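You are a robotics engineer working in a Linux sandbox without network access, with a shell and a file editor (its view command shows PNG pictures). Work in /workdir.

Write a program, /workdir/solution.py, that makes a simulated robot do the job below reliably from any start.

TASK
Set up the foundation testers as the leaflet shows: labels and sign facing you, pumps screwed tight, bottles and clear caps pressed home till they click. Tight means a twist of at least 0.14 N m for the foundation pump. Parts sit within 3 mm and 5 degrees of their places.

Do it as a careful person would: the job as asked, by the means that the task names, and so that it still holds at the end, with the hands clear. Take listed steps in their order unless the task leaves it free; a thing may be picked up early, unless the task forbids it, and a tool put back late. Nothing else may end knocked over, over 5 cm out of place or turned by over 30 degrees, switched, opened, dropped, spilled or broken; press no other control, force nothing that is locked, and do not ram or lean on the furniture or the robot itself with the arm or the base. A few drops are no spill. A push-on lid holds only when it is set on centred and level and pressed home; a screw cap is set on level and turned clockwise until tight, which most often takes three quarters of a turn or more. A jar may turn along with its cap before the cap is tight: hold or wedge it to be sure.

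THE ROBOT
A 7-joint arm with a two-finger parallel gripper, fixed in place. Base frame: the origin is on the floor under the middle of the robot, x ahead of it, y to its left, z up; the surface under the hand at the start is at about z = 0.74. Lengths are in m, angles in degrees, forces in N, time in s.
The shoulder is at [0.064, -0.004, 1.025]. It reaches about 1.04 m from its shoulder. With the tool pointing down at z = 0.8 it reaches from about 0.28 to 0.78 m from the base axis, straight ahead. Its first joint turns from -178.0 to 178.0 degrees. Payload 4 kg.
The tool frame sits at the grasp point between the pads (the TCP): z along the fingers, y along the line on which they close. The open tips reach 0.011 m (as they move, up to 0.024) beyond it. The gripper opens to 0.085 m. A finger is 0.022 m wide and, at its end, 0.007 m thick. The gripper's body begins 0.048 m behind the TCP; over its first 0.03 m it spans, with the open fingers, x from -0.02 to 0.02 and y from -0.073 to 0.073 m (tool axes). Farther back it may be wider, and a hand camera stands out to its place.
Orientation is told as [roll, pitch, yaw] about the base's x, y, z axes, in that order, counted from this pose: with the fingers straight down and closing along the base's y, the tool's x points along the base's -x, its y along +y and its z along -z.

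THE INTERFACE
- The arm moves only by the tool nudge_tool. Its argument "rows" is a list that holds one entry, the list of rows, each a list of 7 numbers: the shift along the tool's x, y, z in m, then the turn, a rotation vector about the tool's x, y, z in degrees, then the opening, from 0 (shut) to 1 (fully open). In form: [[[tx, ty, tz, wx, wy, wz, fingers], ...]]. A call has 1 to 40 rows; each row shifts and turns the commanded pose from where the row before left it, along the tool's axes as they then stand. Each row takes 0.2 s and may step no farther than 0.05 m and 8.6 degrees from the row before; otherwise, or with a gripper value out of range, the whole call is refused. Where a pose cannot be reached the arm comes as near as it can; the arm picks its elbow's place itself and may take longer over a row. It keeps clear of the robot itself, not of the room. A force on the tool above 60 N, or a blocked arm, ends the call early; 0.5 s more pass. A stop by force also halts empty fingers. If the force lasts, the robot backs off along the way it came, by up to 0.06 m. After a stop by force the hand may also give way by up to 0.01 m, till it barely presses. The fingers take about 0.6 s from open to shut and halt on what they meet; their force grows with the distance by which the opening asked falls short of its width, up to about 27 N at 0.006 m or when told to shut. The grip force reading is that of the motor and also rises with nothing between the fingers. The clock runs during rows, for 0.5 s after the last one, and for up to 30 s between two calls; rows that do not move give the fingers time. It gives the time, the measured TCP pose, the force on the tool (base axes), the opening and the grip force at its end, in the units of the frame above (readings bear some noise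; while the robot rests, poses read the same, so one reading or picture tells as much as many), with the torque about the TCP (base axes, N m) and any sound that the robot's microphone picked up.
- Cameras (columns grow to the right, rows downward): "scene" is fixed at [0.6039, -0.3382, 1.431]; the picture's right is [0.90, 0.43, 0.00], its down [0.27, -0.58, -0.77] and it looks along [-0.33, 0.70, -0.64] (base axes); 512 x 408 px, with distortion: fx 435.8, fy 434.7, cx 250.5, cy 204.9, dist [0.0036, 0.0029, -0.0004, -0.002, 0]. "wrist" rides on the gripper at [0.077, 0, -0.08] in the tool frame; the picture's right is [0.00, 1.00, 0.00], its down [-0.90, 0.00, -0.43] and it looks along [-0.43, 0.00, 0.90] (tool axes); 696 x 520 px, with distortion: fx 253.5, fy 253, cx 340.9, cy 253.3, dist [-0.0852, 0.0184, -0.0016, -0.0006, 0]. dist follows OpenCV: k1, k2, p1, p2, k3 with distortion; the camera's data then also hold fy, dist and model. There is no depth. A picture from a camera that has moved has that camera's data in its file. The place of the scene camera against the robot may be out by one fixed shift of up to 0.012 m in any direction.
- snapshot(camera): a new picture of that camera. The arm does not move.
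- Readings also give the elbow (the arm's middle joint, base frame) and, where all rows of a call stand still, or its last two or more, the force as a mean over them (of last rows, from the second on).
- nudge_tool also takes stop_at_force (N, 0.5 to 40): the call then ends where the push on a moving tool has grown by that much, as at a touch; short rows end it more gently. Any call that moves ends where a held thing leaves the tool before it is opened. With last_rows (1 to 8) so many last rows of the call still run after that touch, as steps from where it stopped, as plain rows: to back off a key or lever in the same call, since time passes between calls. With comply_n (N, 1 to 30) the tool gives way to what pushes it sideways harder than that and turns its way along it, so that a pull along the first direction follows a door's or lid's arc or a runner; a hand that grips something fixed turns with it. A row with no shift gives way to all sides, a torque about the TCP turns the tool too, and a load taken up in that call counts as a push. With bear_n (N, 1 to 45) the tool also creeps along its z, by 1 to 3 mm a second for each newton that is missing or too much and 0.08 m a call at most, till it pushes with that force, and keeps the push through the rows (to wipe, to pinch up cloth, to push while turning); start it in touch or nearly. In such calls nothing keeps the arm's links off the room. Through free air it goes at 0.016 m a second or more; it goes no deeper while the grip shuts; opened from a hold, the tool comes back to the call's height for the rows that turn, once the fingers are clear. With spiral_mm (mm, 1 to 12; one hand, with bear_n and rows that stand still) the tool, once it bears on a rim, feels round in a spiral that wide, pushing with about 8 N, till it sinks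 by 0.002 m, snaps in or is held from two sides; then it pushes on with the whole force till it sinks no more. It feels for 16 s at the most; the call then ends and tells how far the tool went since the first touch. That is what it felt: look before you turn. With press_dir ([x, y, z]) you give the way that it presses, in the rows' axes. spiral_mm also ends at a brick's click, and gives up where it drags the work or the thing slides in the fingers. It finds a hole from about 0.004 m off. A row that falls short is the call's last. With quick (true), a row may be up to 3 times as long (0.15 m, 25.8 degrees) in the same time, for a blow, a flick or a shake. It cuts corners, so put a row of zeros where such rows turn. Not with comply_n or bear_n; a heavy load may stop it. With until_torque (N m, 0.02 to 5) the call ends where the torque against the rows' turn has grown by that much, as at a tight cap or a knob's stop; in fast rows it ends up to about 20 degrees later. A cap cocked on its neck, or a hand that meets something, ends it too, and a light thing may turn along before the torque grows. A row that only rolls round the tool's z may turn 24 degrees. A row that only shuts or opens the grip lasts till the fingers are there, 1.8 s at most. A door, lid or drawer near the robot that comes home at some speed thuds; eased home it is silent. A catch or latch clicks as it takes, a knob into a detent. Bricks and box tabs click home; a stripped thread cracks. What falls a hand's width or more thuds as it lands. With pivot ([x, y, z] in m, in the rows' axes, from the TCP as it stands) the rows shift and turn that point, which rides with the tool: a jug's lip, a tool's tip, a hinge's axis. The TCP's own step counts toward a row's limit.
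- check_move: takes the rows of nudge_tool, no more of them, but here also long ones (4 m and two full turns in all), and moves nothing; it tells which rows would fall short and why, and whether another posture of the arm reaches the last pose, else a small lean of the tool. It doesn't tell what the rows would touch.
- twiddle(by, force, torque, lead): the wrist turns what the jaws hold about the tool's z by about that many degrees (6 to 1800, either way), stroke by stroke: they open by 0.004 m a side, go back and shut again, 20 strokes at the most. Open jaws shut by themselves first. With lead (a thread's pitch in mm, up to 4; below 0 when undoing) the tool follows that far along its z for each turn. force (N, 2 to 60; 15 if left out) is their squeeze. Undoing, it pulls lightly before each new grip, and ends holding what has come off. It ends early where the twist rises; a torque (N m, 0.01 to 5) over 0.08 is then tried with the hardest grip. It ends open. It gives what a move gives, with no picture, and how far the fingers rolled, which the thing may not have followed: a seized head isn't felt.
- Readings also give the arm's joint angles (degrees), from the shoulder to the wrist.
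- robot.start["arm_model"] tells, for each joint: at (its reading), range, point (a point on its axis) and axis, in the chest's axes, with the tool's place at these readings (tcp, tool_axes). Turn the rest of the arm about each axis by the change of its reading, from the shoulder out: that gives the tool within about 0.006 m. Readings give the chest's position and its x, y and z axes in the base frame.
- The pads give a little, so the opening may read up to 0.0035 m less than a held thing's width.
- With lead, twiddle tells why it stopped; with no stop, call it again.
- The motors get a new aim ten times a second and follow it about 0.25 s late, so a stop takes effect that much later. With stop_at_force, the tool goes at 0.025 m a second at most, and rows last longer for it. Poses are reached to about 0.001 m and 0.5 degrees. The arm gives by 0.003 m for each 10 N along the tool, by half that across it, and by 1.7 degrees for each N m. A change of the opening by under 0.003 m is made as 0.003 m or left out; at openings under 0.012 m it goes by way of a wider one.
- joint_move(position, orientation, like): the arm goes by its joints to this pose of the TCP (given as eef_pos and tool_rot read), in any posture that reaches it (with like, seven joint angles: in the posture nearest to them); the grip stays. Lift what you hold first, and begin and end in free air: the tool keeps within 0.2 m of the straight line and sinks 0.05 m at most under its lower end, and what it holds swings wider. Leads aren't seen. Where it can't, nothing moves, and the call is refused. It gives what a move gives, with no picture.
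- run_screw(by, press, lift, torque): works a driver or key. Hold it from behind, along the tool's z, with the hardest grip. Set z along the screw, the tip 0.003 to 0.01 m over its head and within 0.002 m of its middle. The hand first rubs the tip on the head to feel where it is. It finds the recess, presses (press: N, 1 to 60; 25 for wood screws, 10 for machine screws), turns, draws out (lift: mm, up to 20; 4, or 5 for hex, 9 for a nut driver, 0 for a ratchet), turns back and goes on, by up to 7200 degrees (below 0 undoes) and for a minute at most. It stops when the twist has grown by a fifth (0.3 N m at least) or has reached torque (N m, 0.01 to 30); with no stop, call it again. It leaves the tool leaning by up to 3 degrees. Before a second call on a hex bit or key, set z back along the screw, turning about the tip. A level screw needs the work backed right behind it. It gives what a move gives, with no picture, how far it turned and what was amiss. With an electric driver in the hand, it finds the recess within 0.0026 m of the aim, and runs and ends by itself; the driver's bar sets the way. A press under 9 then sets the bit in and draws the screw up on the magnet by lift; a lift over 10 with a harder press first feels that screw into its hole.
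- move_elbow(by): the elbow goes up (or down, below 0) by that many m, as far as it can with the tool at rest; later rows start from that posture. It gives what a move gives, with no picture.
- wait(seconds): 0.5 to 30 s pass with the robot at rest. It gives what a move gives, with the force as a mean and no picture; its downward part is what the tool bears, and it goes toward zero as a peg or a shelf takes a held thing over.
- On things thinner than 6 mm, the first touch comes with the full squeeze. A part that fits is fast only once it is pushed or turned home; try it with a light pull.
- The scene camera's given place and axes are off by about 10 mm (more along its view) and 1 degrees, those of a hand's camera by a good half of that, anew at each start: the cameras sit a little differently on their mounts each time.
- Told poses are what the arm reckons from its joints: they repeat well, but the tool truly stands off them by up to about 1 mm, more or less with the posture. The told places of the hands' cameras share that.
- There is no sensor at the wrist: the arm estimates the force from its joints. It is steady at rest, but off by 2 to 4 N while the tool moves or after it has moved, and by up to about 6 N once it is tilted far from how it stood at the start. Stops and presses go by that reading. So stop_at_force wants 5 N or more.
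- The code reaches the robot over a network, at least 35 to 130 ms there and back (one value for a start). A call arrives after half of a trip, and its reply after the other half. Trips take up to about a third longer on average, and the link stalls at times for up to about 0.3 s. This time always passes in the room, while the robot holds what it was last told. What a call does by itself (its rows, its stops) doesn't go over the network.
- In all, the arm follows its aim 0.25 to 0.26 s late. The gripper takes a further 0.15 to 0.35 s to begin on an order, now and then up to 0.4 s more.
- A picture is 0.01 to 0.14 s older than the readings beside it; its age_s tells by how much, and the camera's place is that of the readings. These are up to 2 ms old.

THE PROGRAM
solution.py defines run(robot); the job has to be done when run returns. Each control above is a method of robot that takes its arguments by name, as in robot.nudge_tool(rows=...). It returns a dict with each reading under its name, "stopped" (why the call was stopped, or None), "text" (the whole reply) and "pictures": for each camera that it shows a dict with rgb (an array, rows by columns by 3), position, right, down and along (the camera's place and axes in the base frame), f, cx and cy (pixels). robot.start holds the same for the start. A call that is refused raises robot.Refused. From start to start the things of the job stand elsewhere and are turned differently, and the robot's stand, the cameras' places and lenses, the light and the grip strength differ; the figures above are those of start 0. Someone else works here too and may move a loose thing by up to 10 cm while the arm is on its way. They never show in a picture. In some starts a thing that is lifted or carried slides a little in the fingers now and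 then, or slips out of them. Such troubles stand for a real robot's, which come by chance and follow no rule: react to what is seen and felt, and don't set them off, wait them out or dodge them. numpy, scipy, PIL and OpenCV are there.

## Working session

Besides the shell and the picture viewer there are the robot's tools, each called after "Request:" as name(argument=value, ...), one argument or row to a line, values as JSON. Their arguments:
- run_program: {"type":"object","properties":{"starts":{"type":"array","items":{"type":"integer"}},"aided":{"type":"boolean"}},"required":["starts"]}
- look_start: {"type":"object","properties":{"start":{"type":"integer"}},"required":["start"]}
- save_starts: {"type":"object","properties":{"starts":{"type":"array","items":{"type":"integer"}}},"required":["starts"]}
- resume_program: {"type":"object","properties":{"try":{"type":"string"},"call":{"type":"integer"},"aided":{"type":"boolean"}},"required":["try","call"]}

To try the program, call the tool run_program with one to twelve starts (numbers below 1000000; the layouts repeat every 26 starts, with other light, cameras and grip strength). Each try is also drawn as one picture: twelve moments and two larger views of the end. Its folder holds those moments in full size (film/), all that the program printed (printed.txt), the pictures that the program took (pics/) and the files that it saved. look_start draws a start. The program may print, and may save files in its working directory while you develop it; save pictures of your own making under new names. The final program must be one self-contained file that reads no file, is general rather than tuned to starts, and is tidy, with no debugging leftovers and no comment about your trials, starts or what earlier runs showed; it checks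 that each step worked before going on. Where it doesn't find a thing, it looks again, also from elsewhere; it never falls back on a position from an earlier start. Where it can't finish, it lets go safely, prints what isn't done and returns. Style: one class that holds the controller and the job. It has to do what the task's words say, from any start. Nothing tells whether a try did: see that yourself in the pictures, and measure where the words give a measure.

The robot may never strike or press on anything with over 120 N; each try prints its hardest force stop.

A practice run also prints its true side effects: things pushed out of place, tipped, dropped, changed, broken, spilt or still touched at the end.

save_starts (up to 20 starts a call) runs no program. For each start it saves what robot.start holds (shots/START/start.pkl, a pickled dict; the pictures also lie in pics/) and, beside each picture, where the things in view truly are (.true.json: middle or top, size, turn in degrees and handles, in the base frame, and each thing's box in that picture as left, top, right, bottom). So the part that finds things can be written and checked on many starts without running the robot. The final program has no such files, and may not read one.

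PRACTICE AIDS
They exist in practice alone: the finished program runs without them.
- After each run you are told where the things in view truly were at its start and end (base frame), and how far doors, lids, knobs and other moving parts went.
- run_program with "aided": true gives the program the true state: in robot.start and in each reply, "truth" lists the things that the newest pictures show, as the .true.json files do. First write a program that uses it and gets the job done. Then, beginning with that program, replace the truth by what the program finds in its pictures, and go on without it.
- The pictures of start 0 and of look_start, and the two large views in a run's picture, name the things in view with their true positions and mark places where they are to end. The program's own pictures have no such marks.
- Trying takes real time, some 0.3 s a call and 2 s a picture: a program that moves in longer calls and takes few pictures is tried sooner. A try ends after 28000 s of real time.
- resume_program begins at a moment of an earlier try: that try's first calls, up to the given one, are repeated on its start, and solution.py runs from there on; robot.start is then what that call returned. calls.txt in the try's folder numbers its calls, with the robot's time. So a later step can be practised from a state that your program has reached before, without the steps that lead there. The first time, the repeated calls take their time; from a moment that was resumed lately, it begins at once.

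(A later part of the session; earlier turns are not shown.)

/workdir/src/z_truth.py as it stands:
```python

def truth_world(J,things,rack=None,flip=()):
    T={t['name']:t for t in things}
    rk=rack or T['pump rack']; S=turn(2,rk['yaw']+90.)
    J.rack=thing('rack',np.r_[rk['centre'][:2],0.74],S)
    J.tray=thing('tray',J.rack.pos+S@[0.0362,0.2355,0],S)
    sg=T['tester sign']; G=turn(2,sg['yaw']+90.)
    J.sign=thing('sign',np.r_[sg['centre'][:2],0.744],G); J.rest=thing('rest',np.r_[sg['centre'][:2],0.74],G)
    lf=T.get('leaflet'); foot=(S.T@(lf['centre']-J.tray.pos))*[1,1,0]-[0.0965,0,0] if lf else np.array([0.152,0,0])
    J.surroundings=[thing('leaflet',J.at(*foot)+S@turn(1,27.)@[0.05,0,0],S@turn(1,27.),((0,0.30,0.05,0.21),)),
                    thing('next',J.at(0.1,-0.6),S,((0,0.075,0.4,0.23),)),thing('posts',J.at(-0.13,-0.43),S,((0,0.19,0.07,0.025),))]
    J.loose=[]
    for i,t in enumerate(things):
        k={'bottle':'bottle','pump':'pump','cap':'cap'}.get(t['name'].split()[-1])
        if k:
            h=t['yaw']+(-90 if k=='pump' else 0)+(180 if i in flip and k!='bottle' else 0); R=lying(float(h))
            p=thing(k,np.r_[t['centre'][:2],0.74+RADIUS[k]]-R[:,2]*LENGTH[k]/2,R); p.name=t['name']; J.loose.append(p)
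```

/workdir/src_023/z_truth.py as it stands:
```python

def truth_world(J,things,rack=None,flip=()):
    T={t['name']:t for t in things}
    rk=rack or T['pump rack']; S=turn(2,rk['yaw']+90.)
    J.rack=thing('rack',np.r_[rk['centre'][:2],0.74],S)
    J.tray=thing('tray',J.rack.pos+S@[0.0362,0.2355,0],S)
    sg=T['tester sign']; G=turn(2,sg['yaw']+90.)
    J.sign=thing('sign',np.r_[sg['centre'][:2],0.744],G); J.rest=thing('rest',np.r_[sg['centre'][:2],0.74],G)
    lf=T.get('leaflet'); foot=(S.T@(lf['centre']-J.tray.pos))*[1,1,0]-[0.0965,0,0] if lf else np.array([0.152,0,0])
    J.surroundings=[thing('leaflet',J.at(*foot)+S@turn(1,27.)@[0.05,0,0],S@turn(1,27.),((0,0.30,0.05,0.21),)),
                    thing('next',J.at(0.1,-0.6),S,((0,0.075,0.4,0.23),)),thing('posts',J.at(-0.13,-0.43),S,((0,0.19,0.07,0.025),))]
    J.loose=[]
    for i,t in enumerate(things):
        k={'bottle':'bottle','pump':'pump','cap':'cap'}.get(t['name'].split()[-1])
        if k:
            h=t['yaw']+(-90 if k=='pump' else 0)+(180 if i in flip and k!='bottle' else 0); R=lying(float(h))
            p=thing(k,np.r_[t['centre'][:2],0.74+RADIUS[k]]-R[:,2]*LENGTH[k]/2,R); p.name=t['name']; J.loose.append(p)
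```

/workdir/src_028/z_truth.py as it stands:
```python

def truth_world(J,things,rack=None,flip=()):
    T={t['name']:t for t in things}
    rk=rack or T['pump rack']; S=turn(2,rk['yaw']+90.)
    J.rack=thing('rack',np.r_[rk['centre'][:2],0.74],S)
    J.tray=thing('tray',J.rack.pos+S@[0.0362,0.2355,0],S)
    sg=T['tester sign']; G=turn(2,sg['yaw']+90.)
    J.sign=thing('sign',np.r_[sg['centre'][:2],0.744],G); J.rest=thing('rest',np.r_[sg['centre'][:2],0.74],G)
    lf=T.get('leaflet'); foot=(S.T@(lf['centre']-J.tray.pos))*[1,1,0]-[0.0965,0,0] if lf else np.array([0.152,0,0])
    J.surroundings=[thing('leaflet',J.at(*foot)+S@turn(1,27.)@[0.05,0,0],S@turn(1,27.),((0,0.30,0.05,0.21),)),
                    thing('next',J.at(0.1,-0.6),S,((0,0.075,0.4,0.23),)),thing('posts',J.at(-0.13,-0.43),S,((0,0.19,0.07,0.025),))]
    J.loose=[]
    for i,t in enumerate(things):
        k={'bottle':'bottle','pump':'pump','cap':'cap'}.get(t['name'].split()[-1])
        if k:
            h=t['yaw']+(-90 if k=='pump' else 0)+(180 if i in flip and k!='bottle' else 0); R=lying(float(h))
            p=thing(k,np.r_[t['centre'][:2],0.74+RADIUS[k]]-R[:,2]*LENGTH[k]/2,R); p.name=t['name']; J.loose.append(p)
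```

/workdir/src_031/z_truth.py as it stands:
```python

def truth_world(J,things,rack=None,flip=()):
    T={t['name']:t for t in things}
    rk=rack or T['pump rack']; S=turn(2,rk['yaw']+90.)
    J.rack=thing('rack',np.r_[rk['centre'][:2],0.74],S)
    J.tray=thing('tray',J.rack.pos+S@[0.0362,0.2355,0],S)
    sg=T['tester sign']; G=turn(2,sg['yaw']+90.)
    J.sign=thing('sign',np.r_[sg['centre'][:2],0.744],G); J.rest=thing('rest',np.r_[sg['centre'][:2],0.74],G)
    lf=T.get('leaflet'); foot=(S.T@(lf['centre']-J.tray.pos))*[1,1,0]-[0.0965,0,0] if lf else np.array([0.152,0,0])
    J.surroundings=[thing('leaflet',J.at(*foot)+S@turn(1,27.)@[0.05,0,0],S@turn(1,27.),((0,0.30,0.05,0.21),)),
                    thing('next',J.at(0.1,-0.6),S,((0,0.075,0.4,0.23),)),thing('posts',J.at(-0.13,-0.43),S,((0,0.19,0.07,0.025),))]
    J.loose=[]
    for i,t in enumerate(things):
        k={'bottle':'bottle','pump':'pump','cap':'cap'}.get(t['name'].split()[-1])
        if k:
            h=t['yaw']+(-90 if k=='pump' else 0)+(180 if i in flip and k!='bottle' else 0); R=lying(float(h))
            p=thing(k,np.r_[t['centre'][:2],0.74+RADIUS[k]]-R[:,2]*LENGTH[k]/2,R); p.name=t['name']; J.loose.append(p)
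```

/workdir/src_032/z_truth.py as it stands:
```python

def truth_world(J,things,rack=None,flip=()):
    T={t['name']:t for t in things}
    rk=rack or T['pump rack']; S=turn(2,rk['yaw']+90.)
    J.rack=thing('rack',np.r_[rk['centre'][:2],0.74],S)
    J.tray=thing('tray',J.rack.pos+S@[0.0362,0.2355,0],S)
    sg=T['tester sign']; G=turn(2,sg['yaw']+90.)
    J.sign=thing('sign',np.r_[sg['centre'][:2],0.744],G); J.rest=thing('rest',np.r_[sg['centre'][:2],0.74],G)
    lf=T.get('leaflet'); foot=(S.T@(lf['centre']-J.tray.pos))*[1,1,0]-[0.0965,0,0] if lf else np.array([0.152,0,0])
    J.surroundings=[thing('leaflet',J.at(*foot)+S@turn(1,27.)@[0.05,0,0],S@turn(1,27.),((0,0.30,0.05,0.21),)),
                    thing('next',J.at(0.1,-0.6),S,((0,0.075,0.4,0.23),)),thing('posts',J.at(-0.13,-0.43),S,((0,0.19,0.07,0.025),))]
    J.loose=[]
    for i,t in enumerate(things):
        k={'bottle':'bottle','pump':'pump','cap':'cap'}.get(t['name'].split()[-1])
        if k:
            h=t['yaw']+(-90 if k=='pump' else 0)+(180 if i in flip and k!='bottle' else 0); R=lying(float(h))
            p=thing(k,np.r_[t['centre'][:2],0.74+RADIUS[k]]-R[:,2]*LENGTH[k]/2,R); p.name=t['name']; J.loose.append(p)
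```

```bash
cd /workdir; ls src; wc -l src/*; cat build.sh
```

```text
a_head.py
b_geom.py
c_motion.py
d_plan.py
e_see.py
f_look.py
final_run.txt
g_job.py
y_dev.py
z_truth.py
   243 src/a_head.py
   154 src/b_geom.py
   332 src/c_motion.py
   239 src/d_plan.py
   322 src/e_see.py
   217 src/f_look.py
     4 src/final_run.txt
   328 src/g_job.py
    91 src/y_dev.py
    17 src/z_truth.py
  1947 total
#!/bin/bash
# usage: build.sh main.py  (dev)   |  build.sh (final)
cd /workdir
if [ -n "$1" ]; then cat src/[a-x]_*.py src/y_dev.py src/z_truth.py "$1" > solution.py; else cat src/[a-x]_*.py src/final_run.txt > solution.py; fi
python3 -c "import ast;ast.parse(open('solution.py').read())"
```

```bash
cd /workdir; cat src/a_head.py src/b_geom.py src/c_motion.py
```

```text
"""Set up the foundation testers: bottles into the tray, pumps on, clear caps on, sign in."""
from itertools import islice, permutations, product
from types import SimpleNamespace as Record

import cv2
import numpy as np
from scipy.ndimage import gaussian_filter1d
from scipy.optimize import least_squares
from scipy.sparse.csgraph import dijkstra
from scipy.spatial.transform import Rotation

TABLE_Z = 0.74
UP = np.array([0.0, 0.0, 1.0])

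# The hand. Lengths are in m, angles in degrees.
FINGERS_DOWN = np.diag([-1.0, 1.0, -1.0])
FULL_OPENING = 0.085
TIP = 0.0238                    # how far the nearly shut tips reach beyond the TCP
CAMERA = np.array([0.077, 0.0, -0.08])
CAMERA_AXES = np.array([(0, 1, 0), (-0.9, 0, -0.43), (-0.43, 0, 0.9)]).T
STILL = np.zeros(6)
JOINT_AXES = ((2, 1), (1, 1), (2, -1), (1, 1), (2, -1), (1, 1), (2, -1))
ELBOW_SWINGS = (0, -20, 20, -40, 40, -60, 60)
JOINT_EFFORT = np.array([1, 1, 1, 1, 1, 1, 0.4])
# The robot's own mast and the foot of its arm: (x, y, height, radius).
ROBOT_COLUMNS = ((-0.07, 0.19, 1.2, 0.07), (0.06, 0.0, 0.35, 0.07))

# Each thing is a stack of pieces on its own z: (from, to, half x, half y); half y None is round.
SHAPES = {
    "bottle": ((0, 0.0665, 0.018, 0.018), (0.0665, 0.081, 0.009, None)),
    "pump": ((0, 0.0435, 0.002, None), (0.0435, 0.0535, 0.004, None),
             (0.0535, 0.072, 0.0128, None), (0.072, 0.0895, 0.008, None)),
    "cap": ((0, 0.041, 0.016, None),),
    "tester": ((0, 0.075, 0.018, 0.018), (0.075, 0.118, 0.016, None)),
    "tray": ((0, 0.030, 0.0428, 0.1047),),
    "rack": ((0, 0.062, 0.085, 0.030),),
    "rest": ((0, 0.026, 0.026, 0.090),),
    "sign": ((0, 0.160, 0.0015, 0.080),),
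    "leaflet": ((0, 0.300, 0.050, 0.210),),
}
LEAFLET_FOOT = ((0, 0.03, 0.03, 0.210),)
LEAFLET_LEAN = 27
REST_FLOOR = 0.004
RADIUS = {"bottle": 0.018, "pump": 0.013, "cap": 0.016}
LENGTH = {"bottle": 0.081, "pump": 0.090, "cap": 0.041}
WAIST = {"bottle": 0.033, "pump": 0.063, "cap": 0.0205}     # the middle of a part's thickest piece
COLLAR = 0.053                  # the collar's lower rim above the end of the dip tube

# The tray's frame: origin under its middle, x away from the robot, y to the left.
POCKETS = {"ivory": (-0.011, 0.066), "honey": (-0.011, 0.0), "mocha": (-0.011, -0.066)}
SLOT_X = 0.031
RACK_HOLES = (-0.055, 0.0, 0.055)
RACK_SPOTS = (-0.055, -0.028, 0.0, 0.028, 0.055)

# Where a part's lower end sits above the table when it is home; a pump's, when it meets the thread.
SEATS = {"bottle": 0.008, "pump": 0.030, "cap": 0.076, "sign": 0.010}
# How far above that a part meets the mouth of its hole: on the tray or bottle, and in the rack or rest.
MOUTHS = {"bottle": 0.022, "pump": 0.059, "cap": 0.036, "sign": 0.020}
PARKING_MOUTHS = {"pump": COLLAR, "sign": 0.022}
# Where to feel for a hole, in mm along the way a part can slide in the fingers and across it.
PROBES = {
    "pump": ((0, 0), (5, 0), (-5, 0), (0, 4), (0, -4), (10, 0), (-10, 0), (15, 0), (-15, 0)),
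    "sign": tuple(sorted(product(np.arange(-10, 10.1, 2.5), (0, 2.5, -2.5)),
                         key=lambda probe: np.hypot(probe[0], 2 * probe[1]))),
}
THREAD_DEPTH = 0.008
THREAD_PITCH_MM = 3
PUMP_TORQUE = 0.26
MOST_SETBACKS = 6               # in a row, before a step is given up
SIGN_LEAN = 0.002               # the sign is left against the slot's rear wall, so that it cannot topple

# Grips on a lying part: (height on the part, width there, greatest roll about its axis, spin of the hand, cost).
# The first one serves to stand it up, the others only to get it out of a tight spot.
HOLDS = {
    "bottle": ((0.050, 0.036, 5, 0, 0), (0.033, 0.036, 15, 0, 0), (0.014, 0.036, 15, 0, 1), (0.080, 0.018, 40, 0, 3)),
    "pump": ((0.065, 0.026, 15, 0, 0), (0.063, 0.026, 30, 0, 0), (0.028, 0.004, 40, 0, 3), (0.012, 0.004, 40, 0, 5),
             (0.086, 0.019, 35, 0, 4)),
    "cap": ((0.026, 0.032, 15, 0, 0), (0.020, 0.032, 30, 0, 0), (0.0205, 0.041, 40, 90, 2)),
}
RIGHTING_LEANS = (30, 37, 45, 52, 60)
SHIFTING_LEANS = range(-50, 51, 10)
# Grips from above on a standing part: (height of the finger tips on the part, width there).
TOP_HOLDS = {"bottle": (0.040, 0.036), "pump": (0.056, 0.026), "cap": (0.018, 0.032)}
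SLIDE = 0.03                    # how much lower than reckoned a part may hang in the fingers
DRAG = 0.02
AMPLE_GAP = 0.03
RISES = (0, 0.012, 0.028, 0.048, 0.07)

# Seeing.
CELL = 0.002
MAP_HEIGHT = 0.014
TABLE_BLUENESS = 0.35
TONES = {"ivory": 0.0, "honey": -0.55, "mocha": -1.2}
END_FULLNESS = 0.89             # halfway between the tints at a cap's open and shut ends
CHANCE_SUPPORT = 0.42           # the share of an outline that stray edges may confirm
LIKELY_WEIGHT, SURE_WEIGHT = 20, 55     # the evidence for a part that earns a closer look, and that needs none
HAND_ROW = 355                  # below this row the hand's camera sees only the hand
# Places of the camera in the tray's frame, and which way it faces: over the table, and near the tray.
HIGH_VIEWS = ((0.02, 0, 0.36, 0), (0.06, 0.2, 0.33, 45), (-0.08, 0.28, 0.32, 90), (0, 0.02, 0.31, 100),
              (-0.1, 0, 0.32, 0), (0.06, -0.2, 0.32, -45), (-0.08, -0.28, 0.32, -90), (0, -0.02, 0.31, -100))
LOW_VIEWS = ((0, -0.02, 0.19, -100), (0.01, 0, 0.18, 0), (0, 0.02, 0.19, 100))


def turn(axis, degrees):
    """Rotation matrices about x, y or z (0, 1, 2), for one angle or an array of them."""
    angle = np.radians(degrees)
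    i, j = (axis + 1) % 3, (axis + 2) % 3
    matrix = np.zeros(np.shape(angle) + (3, 3))
    matrix[..., axis, axis] = 1
    matrix[..., i, i] = matrix[..., j, j] = np.cos(angle)
    matrix[..., j, i] = np.sin(angle)
    matrix[..., i, j] = -np.sin(angle)
    return matrix


def apply(matrix, vector):
    return np.einsum("...ij,...j->...i", matrix, vector)


def unit(vector):
    return vector / np.maximum(np.linalg.norm(vector, axis=-1, keepdims=True), 1e-12)


def wrap(degrees, period=360):
    return (degrees + period / 2) % period - period / 2


def bearing(vector):
    return np.degrees(np.arctan2(vector[..., 1], vector[..., 0]))


def angle_between(first, second):
    return np.degrees(Rotation.from_matrix(first.T @ second).magnitude())


def effort(first, second):
    """How long a way it is between postures."""
    return (np.abs(first - second) * JOINT_EFFORT).max(-1)


def lying(heading):
    """The axes of a part that lies with its top toward this heading: x is then down."""
    return turn(2, heading) @ turn(1, 90)


def thing(kind, pos, rot, shape=None):
    return Record(kind=kind, pos=np.array(pos, float), rot=rot, shape=shape or SHAPES[kind],
                  doubt=None, tones=[], shade=None, way_known=False, astray=False)


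def twin(item):
    return Record(**vars(item))


def flat(kind):
    """A part that lies along x with its middle over the origin."""
    return thing(kind, (-LENGTH[kind] / 2, 0, RADIUS[kind]), lying(0))


def resting(kind, slopes):
    """The ways in which a part may stand, lie or lean with its thickest piece over the origin."""
    for heading in {"bottle": range(0, 90, 10), "pump": (), "cap": (0,)}[kind]:
        yield thing(kind, (0, 0, 0), turn(2, heading))
    for heading, slope in product(range(0, 360, 12), slopes):
        part = thing(kind, (0, 0, 0), lying(heading) @ turn(1, slope))
        lowest = min((corners(piece) @ part.rot[2]).min() for piece in part.shape)
        part.pos = -WAIST[kind] * part.rot[:, 2] * (1, 1, 0) - lowest * UP
        yield part


def pointing_down(heading):
    """The axes of a tool that points down with its camera toward this heading."""
    return turn(2, np.add(heading, 180)) @ FINGERS_DOWN


def stands(part):
    return abs(part.rot[2, 2]) > 0.5


def upright(part):
    return part.rot[2, 2] > 0.5


def ground(part):
    """The height of what a part, or a row of like parts, rests on."""
    rot, pos = part.rot.reshape(-1, 3, 3)[0], part.pos.reshape(-1, 3)[0]
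    return max(TABLE_Z, pos[2] + min(0, rot[2, 2]) * LENGTH[part.kind] - RADIUS[part.kind] * np.hypot(*rot[:2, 2]))


def on_rack(part):
    return middle(part)[2] > TABLE_Z + 0.045


def middle(item):
    return item.pos + item.rot[:, 2] * item.shape[-1][1] / 2


def distance_to(item, points):
    """The signed distance of points from a thing's surface."""
    local = (points - item.pos) @ item.rot
    nearest = np.inf
    for low, high, half_x, half_y in item.shape:
        along = np.abs(local[..., 2] - (low + high) / 2) - (high - low) / 2
        if half_y is None:
            sides = [np.hypot(local[..., 0], local[..., 1]) - half_x, along]
        else:
            sides = [np.abs(local[..., 0]) - half_x, np.abs(local[..., 1]) - half_y, along]
        outside = np.sqrt(sum(np.maximum(side, 0) ** 2 for side in sides))
        nearest = np.minimum(nearest, outside + np.minimum(np.maximum.reduce(sides), 0))
    return nearest


def corners(piece, count=24):
    """Points whose convex hull is one piece of a thing, in the thing's frame."""
    low, high, half_x, half_y = piece
    if half_y is None:
        angles = np.arange(count) * 2 * np.pi / count
        ring = half_x * np.c_[np.cos(angles), np.sin(angles)]
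    else:
        ring = np.array([(1, 1), (-1, 1), (-1, -1), (1, -1)]) * (half_x, half_y)
    return np.array([(x, y, z) for z in (low, high) for x, y in ring])


def hand_balls(opening):
    """Balls (x, y, z, radius) in the tool frame that cover the fingers, and the rest of the hand."""
    half = opening / 2
    tip = np.sqrt(0.05715 ** 2 - (half - 0.0049) ** 2) - 0.032
    pad = [(x, half + 0.004, tip - z, 0.004)
           for x in (-0.007, 0, 0.007) for z in (0.004, 0.010, 0.016, 0.022, 0.028, 0.034)]
    pad += [(x, half + y, tip - z, 0) for x in (-0.011, 0.011) for y in (0, 0.0075) for z in (0, 0.012)]
    links = [(x, half + y, tip - z, 0.008) for x in (-0.008, 0.008)
             for y, z in ((0.009, 0.044), (0.017, 0.048), (0.025, 0.052))]
    knuckle = np.array([0.0555 + 0.22 * min(half, 0.03), -0.064 - 0.54 * half])
    outer = np.linspace((half + 0.025, tip - 0.052), knuckle, 6)[1:]
    links += [(x, y, z, 0.009) for x in (-0.006, 0.006) for y, z in outer]
    links += [(x, (half + 0.021) / 2, (tip - 0.122) / 2, 0.008) for x in (-0.012, 0.012)]
    side = np.array(pad + links)
    body = [(0, y, -0.069, 0.022) for y in (-0.025, 0, 0.025)]
    body += [(0, 0, -0.108, 0.044), (0, 0, -0.135, 0.046), (0, 0, -0.31, 0.065)]
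    body += [(0, 0, z, 0.052) for z in (-0.17, -0.205, -0.24, -0.275)]
    body += [(0.08, y, -0.09, 0.028) for y in (-0.01, 0.01)] + [(0.055, 0, -0.11, 0.025)]
    body += [(0.062, y, -0.16, 0.028) for y in (-0.03, 0, 0.03)]
    return np.vstack([side, side * (1, -1, 1, 1)]), np.array(body)


def in_line_of_sight(item, origins, points):
    """Whether the rays from the origins through the points meet a thing."""
    start, way = (origins - item.pos) @ item.rot, (points - origins) @ item.rot + 1e-12
    met = np.zeros(way.shape[:-1], bool)
    for low, high, half_x, half_y in item.shape:
        spans = [(2, low, high)] + ([(0, -half_x, half_x), (1, -half_y, half_y)] if half_y else [])
        ends = [[(limit - start[..., axis]) / way[..., axis] for limit in limits] for axis, *limits in spans]
        if half_y is None:
            square, mixed, apart = ((a * b)[..., :2].sum(-1) for a, b in ((way, way), (way, start), (start, start)))
            root = np.sqrt(np.maximum(mixed ** 2 - square * (apart - half_x ** 2), 0))
            ends.append(((-mixed - root) / square, (-mixed + root) / square))
        enters = np.maximum.reduce([np.minimum(*pair) for pair in ends])
        leaves = np.minimum.reduce([np.maximum(*pair) for pair in ends])
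        met |= leaves > np.maximum(enters, 0)
    return met


def grown(item, margin):
    shape = [(low - margin, high + margin, half_x + margin, half_y and half_y + margin)
             for low, high, half_x, half_y in item.shape]
    return thing(item.kind, item.pos, item.rot, shape)


def reverse(part):
    """Turn a part end for end where it is."""
    centre = middle(part)
    part.rot = part.rot @ turn(0, 180)
    part.pos = centre - part.rot[:, 2] * LENGTH[part.kind] / 2


def patch(pos, rot, x, across, along, spacing):
    """A grid of points at a given x in a thing's frame."""
    y, z = np.meshgrid(np.arange(*across, spacing), np.arange(*along, spacing))
    return np.stack([np.full_like(y, x), y, z], -1) @ rot.T + pos


def blueness(rgb):
    smooth = cv2.GaussianBlur(rgb, (0, 0), 0.7)
    return np.log((smooth[..., 2] + 12) / (smooth[..., 0] + 12))


def make_view(picture, mount_error, red_gain=None):
    """A picture with its camera; its blueness tells the table from what lies on it.

    Without a red gain, the colour cast is taken from the table, the bluest thing in sight.
    """
    rgb = picture["rgb"].astype(np.float32)
    if red_gain is None:
        raw = blueness(rgb)
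        red_gain = np.exp(1.1 * (np.median(raw[raw > np.percentile(raw, 96) - 0.12]) - TABLE_BLUENESS))
    rgb[..., 0] *= red_gain
    left, _, right = np.linalg.svd(np.array([picture[axis] for axis in ("right", "down", "along")]).T)
    view = Record(rgb=rgb, red_gain=red_gain, blueness=blueness(rgb), logs=np.log(rgb + 25),
                  hidden=np.zeros(rgb.shape[:2], np.float32), told=(np.array(picture["position"]), left @ right), dist=picture["dist"],
                  focal=np.array([picture["f"], picture["fy"]]), centre=np.array([picture["cx"], picture["cy"]]))
    return remount(view, mount_error)


def remount(view, error):
    pos, rot = view.told
    view.pos, view.rot = pos + rot @ error[:3], rot @ Rotation.from_rotvec(error[3:]).as_matrix()
    return view


def project(view, points):
    """Pixels of points; those far out of the camera's field land far out of the picture."""
    local = (points - view.pos) @ view.rot
    depth = np.maximum(local[..., 2], 1e-3)
    x, y = local[..., 0] / depth, local[..., 1] / depth
    r2 = x * x + y * y
    k1, k2, p1, p2, k3 = view.dist
    gain = np.where(r2 < 4, 1 + r2 * (k1 + r2 * (k2 + r2 * k3)), 1)
    x, y, r2 = (np.clip(value, -9, 9) for value in (x, y, r2))
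    bent = [x * gain + 2 * p1 * x * y + p2 * (r2 + 2 * x * x), y * gain + 2 * p2 * x * y + p1 * (r2 + 2 * y * y)]
    return np.stack(bent, -1) * view.focal + view.centre


def sample(view, image, pixels):
    """An image's values at a grid of pixels; NaN off the picture and where the hand is in the way."""
    pixels = pixels.astype(np.float32)
    values = cv2.remap(image, pixels, None, cv2.INTER_LINEAR)
    values[cv2.remap(view.hidden, pixels, None, cv2.INTER_LINEAR, borderValue=1) > 0] = np.nan
    return values


def outline(view, item, spacing=4):
    """Points on the outline of a thing's pieces as a camera sees it, its direction and outward normal."""
    found = []
    for piece in item.shape:
        points = corners(piece) @ item.rot.T + item.pos
        sight = unit(points.mean(0) - view.pos)
        across = unit(np.cross(sight, view.rot[:, 1] + 0.01 * view.rot[:, 0]))
        rays = (points - view.pos) @ np.c_[across, np.cross(sight, across), sight]
< truncated lines 339-449 >
...where a posture cannot reach."""
        links = self.links
        hand = (rot @ self.flange.T)[..., None, :, :]
        wrist = pos[..., None, :] - hand @ (links[5] + links[6]) - self.root - links[0] * UP
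        swing = np.array(ELBOW_SWINGS, float)
        upper, lower = links[1] * (1, 0, 1) + links[2], links[3] + links[4]
        offset = links[0][1] + links[1][1]
        sideways = offset + upper[1] + lower[1]
        lengths = np.hypot(upper[0], upper[2]), np.hypot(lower[0], lower[2])
        skew = np.degrees(np.arctan2(lower[0], lower[2]) - np.arctan2(upper[0], upper[2]))
        with np.errstate(invalid="ignore"):
            for _ in range(2):
                span = (wrist ** 2).sum(-1) + offset ** 2 - 2 * offset * sideways - (upper[1] + lower[1]) ** 2
                cosine = (span - lengths[0] ** 2 - lengths[1] ** 2) / (2 * lengths[0] * lengths[1])
                bend = np.degrees(np.arccos(cosine)) - skew
                arm = apply(turn(2, -swing), upper + turn(1, bend) @ lower)
                sideways = offset + arm[..., 1]
            ahead = np.sqrt(wrist[..., 0] ** 2 + wrist[..., 1] ** 2 - sideways ** 2)
            slew = bearing(wrist) - np.degrees(np.arctan2(sideways, ahead))
            lift = np.degrees(np.arctan2(ahead, wrist[..., 2]) - np.arctan2(arm[..., 0], arm[..., 2]))
            forearm = turn(2, slew) @ turn(1, lift) @ turn(2, -swing) @ turn(1, bend)
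            left = np.swapaxes(forearm, -1, -2) @ hand
            roll = -bearing(left[..., :, 2])
            pitch = np.degrees(np.arccos(np.clip(left[..., 2, 2], -1, 1)))
            spin = -np.degrees(np.arctan2(left[..., 2, 1], -left[..., 2, 0]))
            angles = np.stack([slew, lift, swing + 0 * slew, bend, roll, pitch, spin], -1)
            flipped = angles * (1, 1, 1, 1, 1, -1, 1) + (0, 0, 0, 0, 180, 0, 180)
            return wrap(np.concatenate([angles, flipped], -2))

    def strain(self, angles):
        """How awkward postures are: near a joint's limit, a straight wrist or a swung elbow."""
        room = np.minimum(angles - self.limits[:, 0], self.limits[:, 1] - angles)
        least = np.array([10, 6, 10, 5, 10, 5, 10])
        cost = (np.clip(1 - (room - least) / 20, 0, 1) ** 2).sum(-1) * 2
        cost += 3 * np.clip(1 - np.abs(angles[..., 5]) / 25, 0, 1)
        cost += 3 * np.clip(1 - (angles[..., 3] - 12) / 20, 0, 1)
        cost += np.abs(angles[..., 2]) / 50 + np.abs(angles[..., 4]) / 200
        return np.where((room > least).all(-1) & (angles[..., 3] > 12), cost, np.inf)

    # ---------------------------------------------------------------- keeping clear

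    def obstacles(self, *leaving_out):
        items = [self.tray, self.rack, self.rest, self.sign]
        items += self.columns + self.surroundings + self.loose + self.fitted
        skipped = leaving_out + (self.load and self.load.item,)
        return [item for item in items if item is not None and not any(item is other for other in skipped)]

    @staticmethod
    def gap(centres, radii, obstacles):
        """The least distance from the obstacles of each set of balls (sets, balls, 3)."""
        least = np.full(len(centres), AMPLE_GAP)
        hubs = centres.mean(1)
        spread = (np.linalg.norm(centres - hubs[:, None], axis=-1) + radii).max(initial=0)
        for item in obstacles:
            near = distance_to(item, hubs) < spread + least
            if near.any():
                least[near] = np.minimum(least[near], (distance_to(item, centres[near]) - radii).min(1))
        return least

    def ball_gap(self, pos, rot, balls, obstacles, floor=0.0):
        """The gap that balls which ride with the tool leave to the obstacles and the table."""
        centres = pos[:, None] + np.einsum("nij,bj->nbi", rot, balls[:, :3])
        height = (centres[..., 2] - balls[:, 3]).min(1) - TABLE_Z
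        return np.minimum(self.gap(centres, balls[:, 3], obstacles), height + floor)

    def arm_gap(self, angles, obstacles):
        places = self.forward(angles)[2]
        centres = np.concatenate([np.linspace(places[2], places[3], 2, endpoint=False, axis=1),
                                  np.linspace(places[3], places[5], 6, axis=1)], 1)
        height = centres[..., 2].min(1) - 0.055 - TABLE_Z
        return np.minimum(self.gap(centres, np.full(8, 0.055), obstacles), height)

    @staticmethod
    def load_balls(load):
        """Balls in the tool frame that cover a held thing."""
        balls = []
        for low, high, half_x, half_y in load.item.shape:
            radius = max(0.01, half_x * (1.4 if half_y else 1))
            reach = max(0, (half_y or 0) - radius)
            balls += [(0, y, z, radius) for z in np.linspace(low + 0.004, high - 0.004, 5)
                      for y in np.unique(np.linspace(-reach, reach, 9))]
        balls = np.array(balls)
        return np.c_[balls[:, :3] @ load.rot.T + load.pos, balls[:, 3]]

    def rate(self, pos, rot, rises, opening, obstacles, coming_from=None):
        """Rate tool poses that are reached straight from above, by way of these heights.

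        Gives each pose's cost (inf if it cannot be done) and the posture at its highest point.
        """
        path = pos[:, None] + np.multiply.outer(rises, UP)
        angles = self.inverse(path[:, [0, -1]], rot[:, None])
        with np.errstate(invalid="ignore"):
            before = self.angles if coming_from is None else coming_from
            costs = self.strain(angles).max(1) + effort(before, angles[:, 1]) / 300
            costs += angles[:, 1, :, 5] * before[5] < 0
            costs[~(np.abs(angles[:, 0] - angles[:, 1]).max(-1) < 40)] = np.inf
        best = costs.argmin(1)
        index = np.arange(len(pos))
        cost, angles = costs[index, best], angles[index, :, best]
        fingers, body = hand_balls(opening)
        gap = np.full(len(pos), AMPLE_GAP)
        for step in range(len(rises)):
            live = np.isfinite(cost) & (gap > 0.001)
            if live.any():
                at = path[live, step], rot[live]
                gap[live] = np.minimum.reduce([
                    gap[live], self.ball_gap(*at, fingers, obstacles, floor=0.02),
                    self.ball_gap(*at, body, obstacles) + 0.002])
        live = np.isfinite(cost) & (gap > 0.001)
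        if live.any():
            gap[live] = np.minimum(gap[live], self.arm_gap(angles[live, 0], obstacles) - 0.01)
        cost = cost + 6 * np.clip(1 - gap / 0.012, 0, 1) ** 2
        cost += 0.5 * self.setbacks * self.chance.random(len(pos))      # so that a new try differs
        return np.where(gap > 0.001, cost, np.inf), angles[:, 1]

    # ---------------------------------------------------------------- moving

    def take_reading(self, reply):
        self.reply = reply
        self.pos = np.array(reply["eef_pos"])
        self.rot = Rotation.from_euler("xyz", reply["tool_rot"], degrees=True).as_matrix() @ FINGERS_DOWN
        self.angles = np.array(reply["joint angles"])
        self.width = reply["width"]
        heard = [line for line in reply.get("text", "").splitlines() if line.startswith("heard")]
        self.clicked |= any("snap" in line or "click" in line for line in heard)
        return reply

    def hold_here(self):
        self.aim_pos, self.aim_rot = self.pos.copy(), self.rot.copy()

    def send(self, rows, **options):
        """Run rows; after a stop or a press the aim is where the tool stands."""
        rows = [[float(value) for value in row] + [self.opening / FULL_OPENING] for row in rows]
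        for first in range(0, len(rows), 40):
            reply = self.take_reading(self.robot.nudge_tool(rows=[rows[first:first + 40]], **options))
            if reply["stopped"] or "bear_n" in options:
                self.hold_here()
                break
        self.check_hold()
        return reply

    def check_hold(self):
        if self.load and self.width < 0.4 * self.load.width:
            item, self.load = self.load.item, None
            self.forget(item)
            raise RuntimeError(f"the {item.kind} slipped out of the fingers")

    def forget(self, item):
        self.loose = [other for other in self.loose if other is not item]

    def move(self, pos, rot=None, step=0.03, **options):
        """Go in a straight line."""
        rot = self.aim_rot if rot is None else rot
        twist = Rotation.from_matrix(self.aim_rot.T @ rot).as_rotvec(degrees=True)
        shift = pos - self.aim_pos
        count = int(max(1, np.ceil(np.linalg.norm(shift) / step), np.ceil(np.linalg.norm(twist) / 8)))
        rows = []
        for row in range(count):
            axes = self.aim_rot @ Rotation.from_rotvec(twist * row / count, degrees=True).as_matrix()
            rows.append(np.r_[axes.T @ shift, twist] / count)
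        self.aim_pos, self.aim_rot = np.array(pos), rot
        return self.send(rows, **options)

    def rise(self, height, **options):
        return self.move(self.aim_pos + height * UP, **options)

    def settle(self, pos, rot=None, within=0.0004):
        """Go to a pose, then take out what the joints' friction leaves over."""
        self.move(pos, rot, step=0.015)
        for _ in range(4):
            miss = (pos - self.pos) * (1, 1, 0)
            if np.linalg.norm(miss) < within or np.linalg.norm(miss) > 0.004:
                break
            self.move(self.aim_pos + 0.7 * miss)

    def set_opening(self, opening):
        self.opening = float(np.clip(opening, 0, FULL_OPENING))
        self.send([STILL] * 2)

    def free_test(self, goal):
        """A test of whether postures keep clear of everything; near here and the goal, less room will do."""
        fingers, body = hand_balls(max(self.opening, self.width))
        groups = [fingers, body] + ([self.load_balls(self.load)] if self.load else [])
        obstacles = self.obstacles()

        def gaps(angles):
            pos, rot, _ = self.forward(angles)
            found = [self.ball_gap(pos, rot, balls, obstacles) for balls in groups]
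            return pos, np.minimum.reduce(found + [self.arm_gap(angles, obstacles)])

        def free(angles):
            pos, gap = gaps(angles)
            wanted = (end_gaps - 0.003 + 0.2 * np.linalg.norm(pos[:, None] - ends, axis=-1)).min(1)
            return gap >= np.minimum(wanted, 0.02)

        ends, end_gaps = gaps(np.array([self.angles, goal]))
        return free

    def raised(self, angles, heights):
        """Postures like this one with the tool higher, drawn in where the reach asks for it."""
        pos, rot, _ = self.forward(angles)
        inward = unit((self.root - pos) * (1, 1, 0))
        options = self.inverse(np.array([pos + height * UP + share * height * inward
                                         for height in heights for share in (0, 0.7)]), rot)
        change = np.where(np.isfinite(self.strain(options)), np.abs(options - angles).max(-1), np.inf)
        return options[np.arange(len(options)), change.argmin(1)][change.min(1) < 60]

    def hazard(self, angles):
        """How much a way through these postures counts: a load is best carried low and over the table."""
        if not self.load:
            return 1
        pos = self.forward(angles)[0]
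        overhang = (np.abs((pos - self.table.pos) @ self.table.rot)[..., :2] - self.table.shape[0][2:]).max(-1)
        return 1 + 20 * np.maximum(pos[..., 2] - TABLE_Z - 0.15, 0) + 40 * np.maximum(overhang + 0.06, 0)

    def route(self, goal):
        """Postures that lead clear from here to the goal: the shortest way through a growing set of stops."""
        free = self.free_test(goal)
        stops = np.array([self.angles, goal])
        more = np.vstack([self.raised(angles, (0.015, 0.04, 0.07, 0.1, 0.14, 0.2))
                          for angles in np.linspace(*stops, 5 if self.load else 3)])
        tested = {}
        for scatter in (10, 20, 30, 40, 0):
            stops = np.vstack([stops, more[free(more)] if len(more) else more])
            lengths = (effort(stops[:, None], stops) + 15) * self.hazard((stops[:, None] + stops) / 2)
            lengths[[a for a, b in tested if not tested[a, b]], [b for a, b in tested if not tested[a, b]]] = np.inf
            for _ in range(150):
                toward_goal = dijkstra(lengths, indices=1, return_predecessors=True)[1]
                if toward_goal[0] < 0:
                    break
                way = [0]
                while way[-1] != 1:
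                    way.append(toward_goal[way[-1]])
                for a, b in zip(way, way[1:]):
                    if (a, b) not in tested:
                        path = np.linspace(stops[a], stops[b], 2 + int(effort(stops[a], stops[b]) / 2.5))
                        tested[a, b] = tested[b, a] = free(path).all()
                    if not tested[a, b]:
                        lengths[a, b] = lengths[b, a] = np.inf
                        break
                else:
                    return stops[way]
            pairs = stops[self.chance.integers(len(stops), size=(2, 80))]
            more = pairs.mean(0) + self.chance.normal(0, scatter, (80, 7)) * (0.6, 0.6, 0.6, 1, 1.5, 1, 2)
            more = more[np.isfinite(self.strain(more))]
        return None

    def swing(self, start, posture, pose=None):
        """One leg by the joints; a leg that the robot will not plan is taken in halves."""
        pos, rot = pose or self.forward(posture)[:2]
        told = Rotation.from_matrix(rot @ FINGERS_DOWN).as_euler("xyz", degrees=True)
        try:
            self.take_reading(self.robot.joint_move(
                position=pos.tolist(), orientation=told.tolist(), like=posture.tolist()))
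            self.aim_pos, self.aim_rot = pos, rot
        except self.robot.Refused:
            if np.abs(posture - start).max() > 8:
                self.swing(start, (start + posture) / 2)
                return self.swing((start + posture) / 2, posture, pose)
            self.move(pos, rot, step=0.015)
        if self.reply["stopped"]:
            self.hold_here()
        self.check_hold()
        if np.linalg.norm(self.pos - pos) > 0.008 or angle_between(self.rot, rot) > 3:
            raise RuntimeError("the arm did not get where it was sent")

    def travel(self, pos, rot, posture):
        """Go through free air to a pose, ending in the given posture."""
        stops = self.route(posture)
        while stops is None:
            if self.pos[2] > TABLE_Z + 0.25 or self.rise(0.04, stop_at_force=20)["stopped"] \
                    or self.aim_pos[2] - self.pos[2] > 0.01:
                raise RuntimeError("no clear way for the arm")
            stops = self.route(posture)
        way = [stops[0]]
        for a, b in zip(stops, stops[1:]):
            count = int(np.ceil(max(np.abs(b - a)[:6].max() / 40, abs(b[6] - a[6]) / 120, 0.01)))
            way += list(np.linspace(a, b, count + 1)[1:])
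        for start, end in zip(way, way[1:-1]):
            self.swing(start, end)
        self.swing(way[-2], posture, (pos, rot))
```

```bash
cd /workdir; sed -n 95,154p src/b_geom.py; sed -n 1,55p src/c_motion.py
```

```text
        rays = (points - view.pos) @ np.c_[across, np.cross(sight, across), sight]
        if rays[:, 2].min() < 0.01:
            continue
        hull = cv2.convexHull((rays[:, :2] / rays[:, 2:]).astype(np.float32), returnPoints=False)[:, 0]
        for a, b in zip(points[hull], points[np.roll(hull, -1)]):
            count = int(np.linalg.norm(b - a) * view.focal[0] / np.linalg.norm(a - view.pos) / spacing) + 1
            normal = unit(np.cross(b - a, a - view.pos))
            normal *= np.sign(normal @ (a - points.mean(0)))
            found += [(a + (b - a) * (i + 0.5) / count, unit(b - a), normal) for i in range(count)]
    return np.array(found).reshape(-1, 3, 3).transpose(1, 0, 2)


def find_steps(view, image, pixels, normals, reach):
    """Where along the normals, within so many pixels, an image rises or its colour changes most, and how steeply."""
    offsets = np.arange(-reach - 2, reach + 2.01, 0.5)
    profiles = sample(view, image, pixels[:, None] + offsets[:, None] * normals[:, None])
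    slopes = 2 * gaussian_filter1d(np.nan_to_num(profiles), 1.6, axis=1, order=1)
    if image.ndim == 3:
        profiles, slopes = profiles[..., 0], np.linalg.norm(slopes, axis=2)
    peak = slopes[:, 4:-4].argmax(1) + 4
    before, top, after = (slopes[np.arange(len(peak)), peak + step] for step in (-1, 0, 1))
    shift = np.clip(0.5 * (before - after) / np.minimum(before - 2 * top + after, -1e-9), -1, 1)
    return offsets[peak] + 0.5 * shift, np.where(np.isfinite(profiles).all(1), top, np.nan)


def edge_field(view):
    """How plainly an edge of any colour runs through each pixel, as a vector at twice its angle."""
    down, right = np.gradient(cv2.GaussianBlur(view.logs, (0, 0), 1.1), axis=(0, 1))
    xx, yy, xy = ((a * b).sum(2) for a, b in ((right, right), (down, down), (right, down)))
    return np.dstack([yy - xx, -2 * xy]) / (xx + yy + 0.03 ** 2)[..., None]


def agreement(view, field, item, shifts):
    """How much of a thing's outline runs along a view's edges, for each of these shifts of it."""
    points, directions, normals = outline(view, item, 6)
    outer = ~in_line_of_sight(item, view.pos, points + 0.002 * normals)
    if not outer.any():
        return 0
    x, y = unit(project(view, points + 1e-3 * directions) - project(view, points))[outer].T
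    found = sample(view, field, project(view, points[outer] + shifts[:, None]))
    return np.nansum((found * np.c_[x * x - y * y, 2 * x * y]).sum(2) - 0.2, 1)


def match(evidence, item, headings, rim):
    """How well a thing's footprint, with a free rim round it, fits a map, and at which heading."""
    hull = np.vstack([corners(piece, 8) for piece in item.shape]) @ item.rot.T + item.pos
    span = int((np.hypot(hull[:, 0], hull[:, 1]).max() + rim) / CELL) + 1
    steps = np.arange(-span, span + 1) * CELL
    cells = np.stack(np.meshgrid(steps, steps, [MAP_HEIGHT], indexing="ij"), -1)[:, :, 0]
    best, heading = np.full(evidence.shape, -1.0), np.zeros(evidence.shape)
    for angle in headings:
        distance = distance_to(item, cells @ turn(2, angle))
        inside = np.clip(0.5 - distance / CELL, 0, 1)
        around = (1 - inside) * (distance < rim)
        kernel = 0.6 * inside / inside.sum() - 0.4 * around / around.sum()
        score = cv2.filter2D(evidence, -1, kernel.astype(np.float32), borderType=cv2.BORDER_CONSTANT)
        heading[score > best] = angle
        best = np.maximum(best, score)
    return best, heading


class TesterJob:
    """The arm's controller, what it knows of the table, and the job."""

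    def __init__(self, robot):
        self.robot = robot
        self.clicked = False
        self.take_reading(robot.start)
        self.aim_pos, self.aim_rot = self.pos.copy(), self.rot.copy()
        self.opening = FULL_OPENING
        self.learn_arm(robot.start)
        self.mount_error = np.zeros(6)
        self.red_gain = None
        self.table = self.tray = self.rack = self.rest = self.sign = None
        self.columns = [thing("keep out", (x, y, TABLE_Z), np.eye(3), ((0, height, radius, None),))
                        for x, y, height, radius in ROBOT_COLUMNS]
        self.surroundings = []
        self.loose = []
        self.fitted = []
        self.load = None
        self.home = {"bottle": [], "pump": [], "cap": [], "sign": []}
        self.surveyed = False
        self.setbacks = 0
        self.chance = np.random.default_rng(0)

    # ---------------------------------------------------------------- kinematics

    def learn_arm(self, start):
        """Fold the arm's model back to zero angles, where its axes lie along y and z."""
        model = start["arm_model"]
        self.limits = np.array(model["range"])
        chest_rot, chest = np.array(start["chest axes"]).T, np.array(start["chest position"])
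        points = np.array(model["point"] + [model["tcp"]]) @ chest_rot.T + chest
        self.root = points[0]
        self.links = []
        rot = np.eye(3)
        for joint, (axis, sense) in enumerate(JOINT_AXES):
            rot = rot @ turn(axis, sense * model["at"][joint])
            self.links.append(rot.T @ (points[joint + 1] - points[joint]))
        self.flange = rot.T @ chest_rot @ np.array(model["tool_axes"]).T

    def forward(self, angles):
        """The tool's position and axes, and the joints' places, for joint angles (..., 7)."""
        rot = np.eye(3)
        places = [np.broadcast_to(self.root, angles.shape[:-1] + (3,))]
        for joint, (axis, sense) in enumerate(JOINT_AXES):
            rot = rot @ turn(axis, sense * angles[..., joint])
            places.append(places[-1] + rot @ self.links[joint])
        return places[-1], rot @ self.flange, places

    def inverse(self, pos, rot):
        """Joint angles (..., postures, 7) for tool poses; NaN where a posture cannot reach."""
        links = self.links
        hand = (rot @ self.flange.T)[..., None, :, :]
        wrist = pos[..., None, :] - hand @ (links[5] + links[6]) - self.root - links[0] * UP
```

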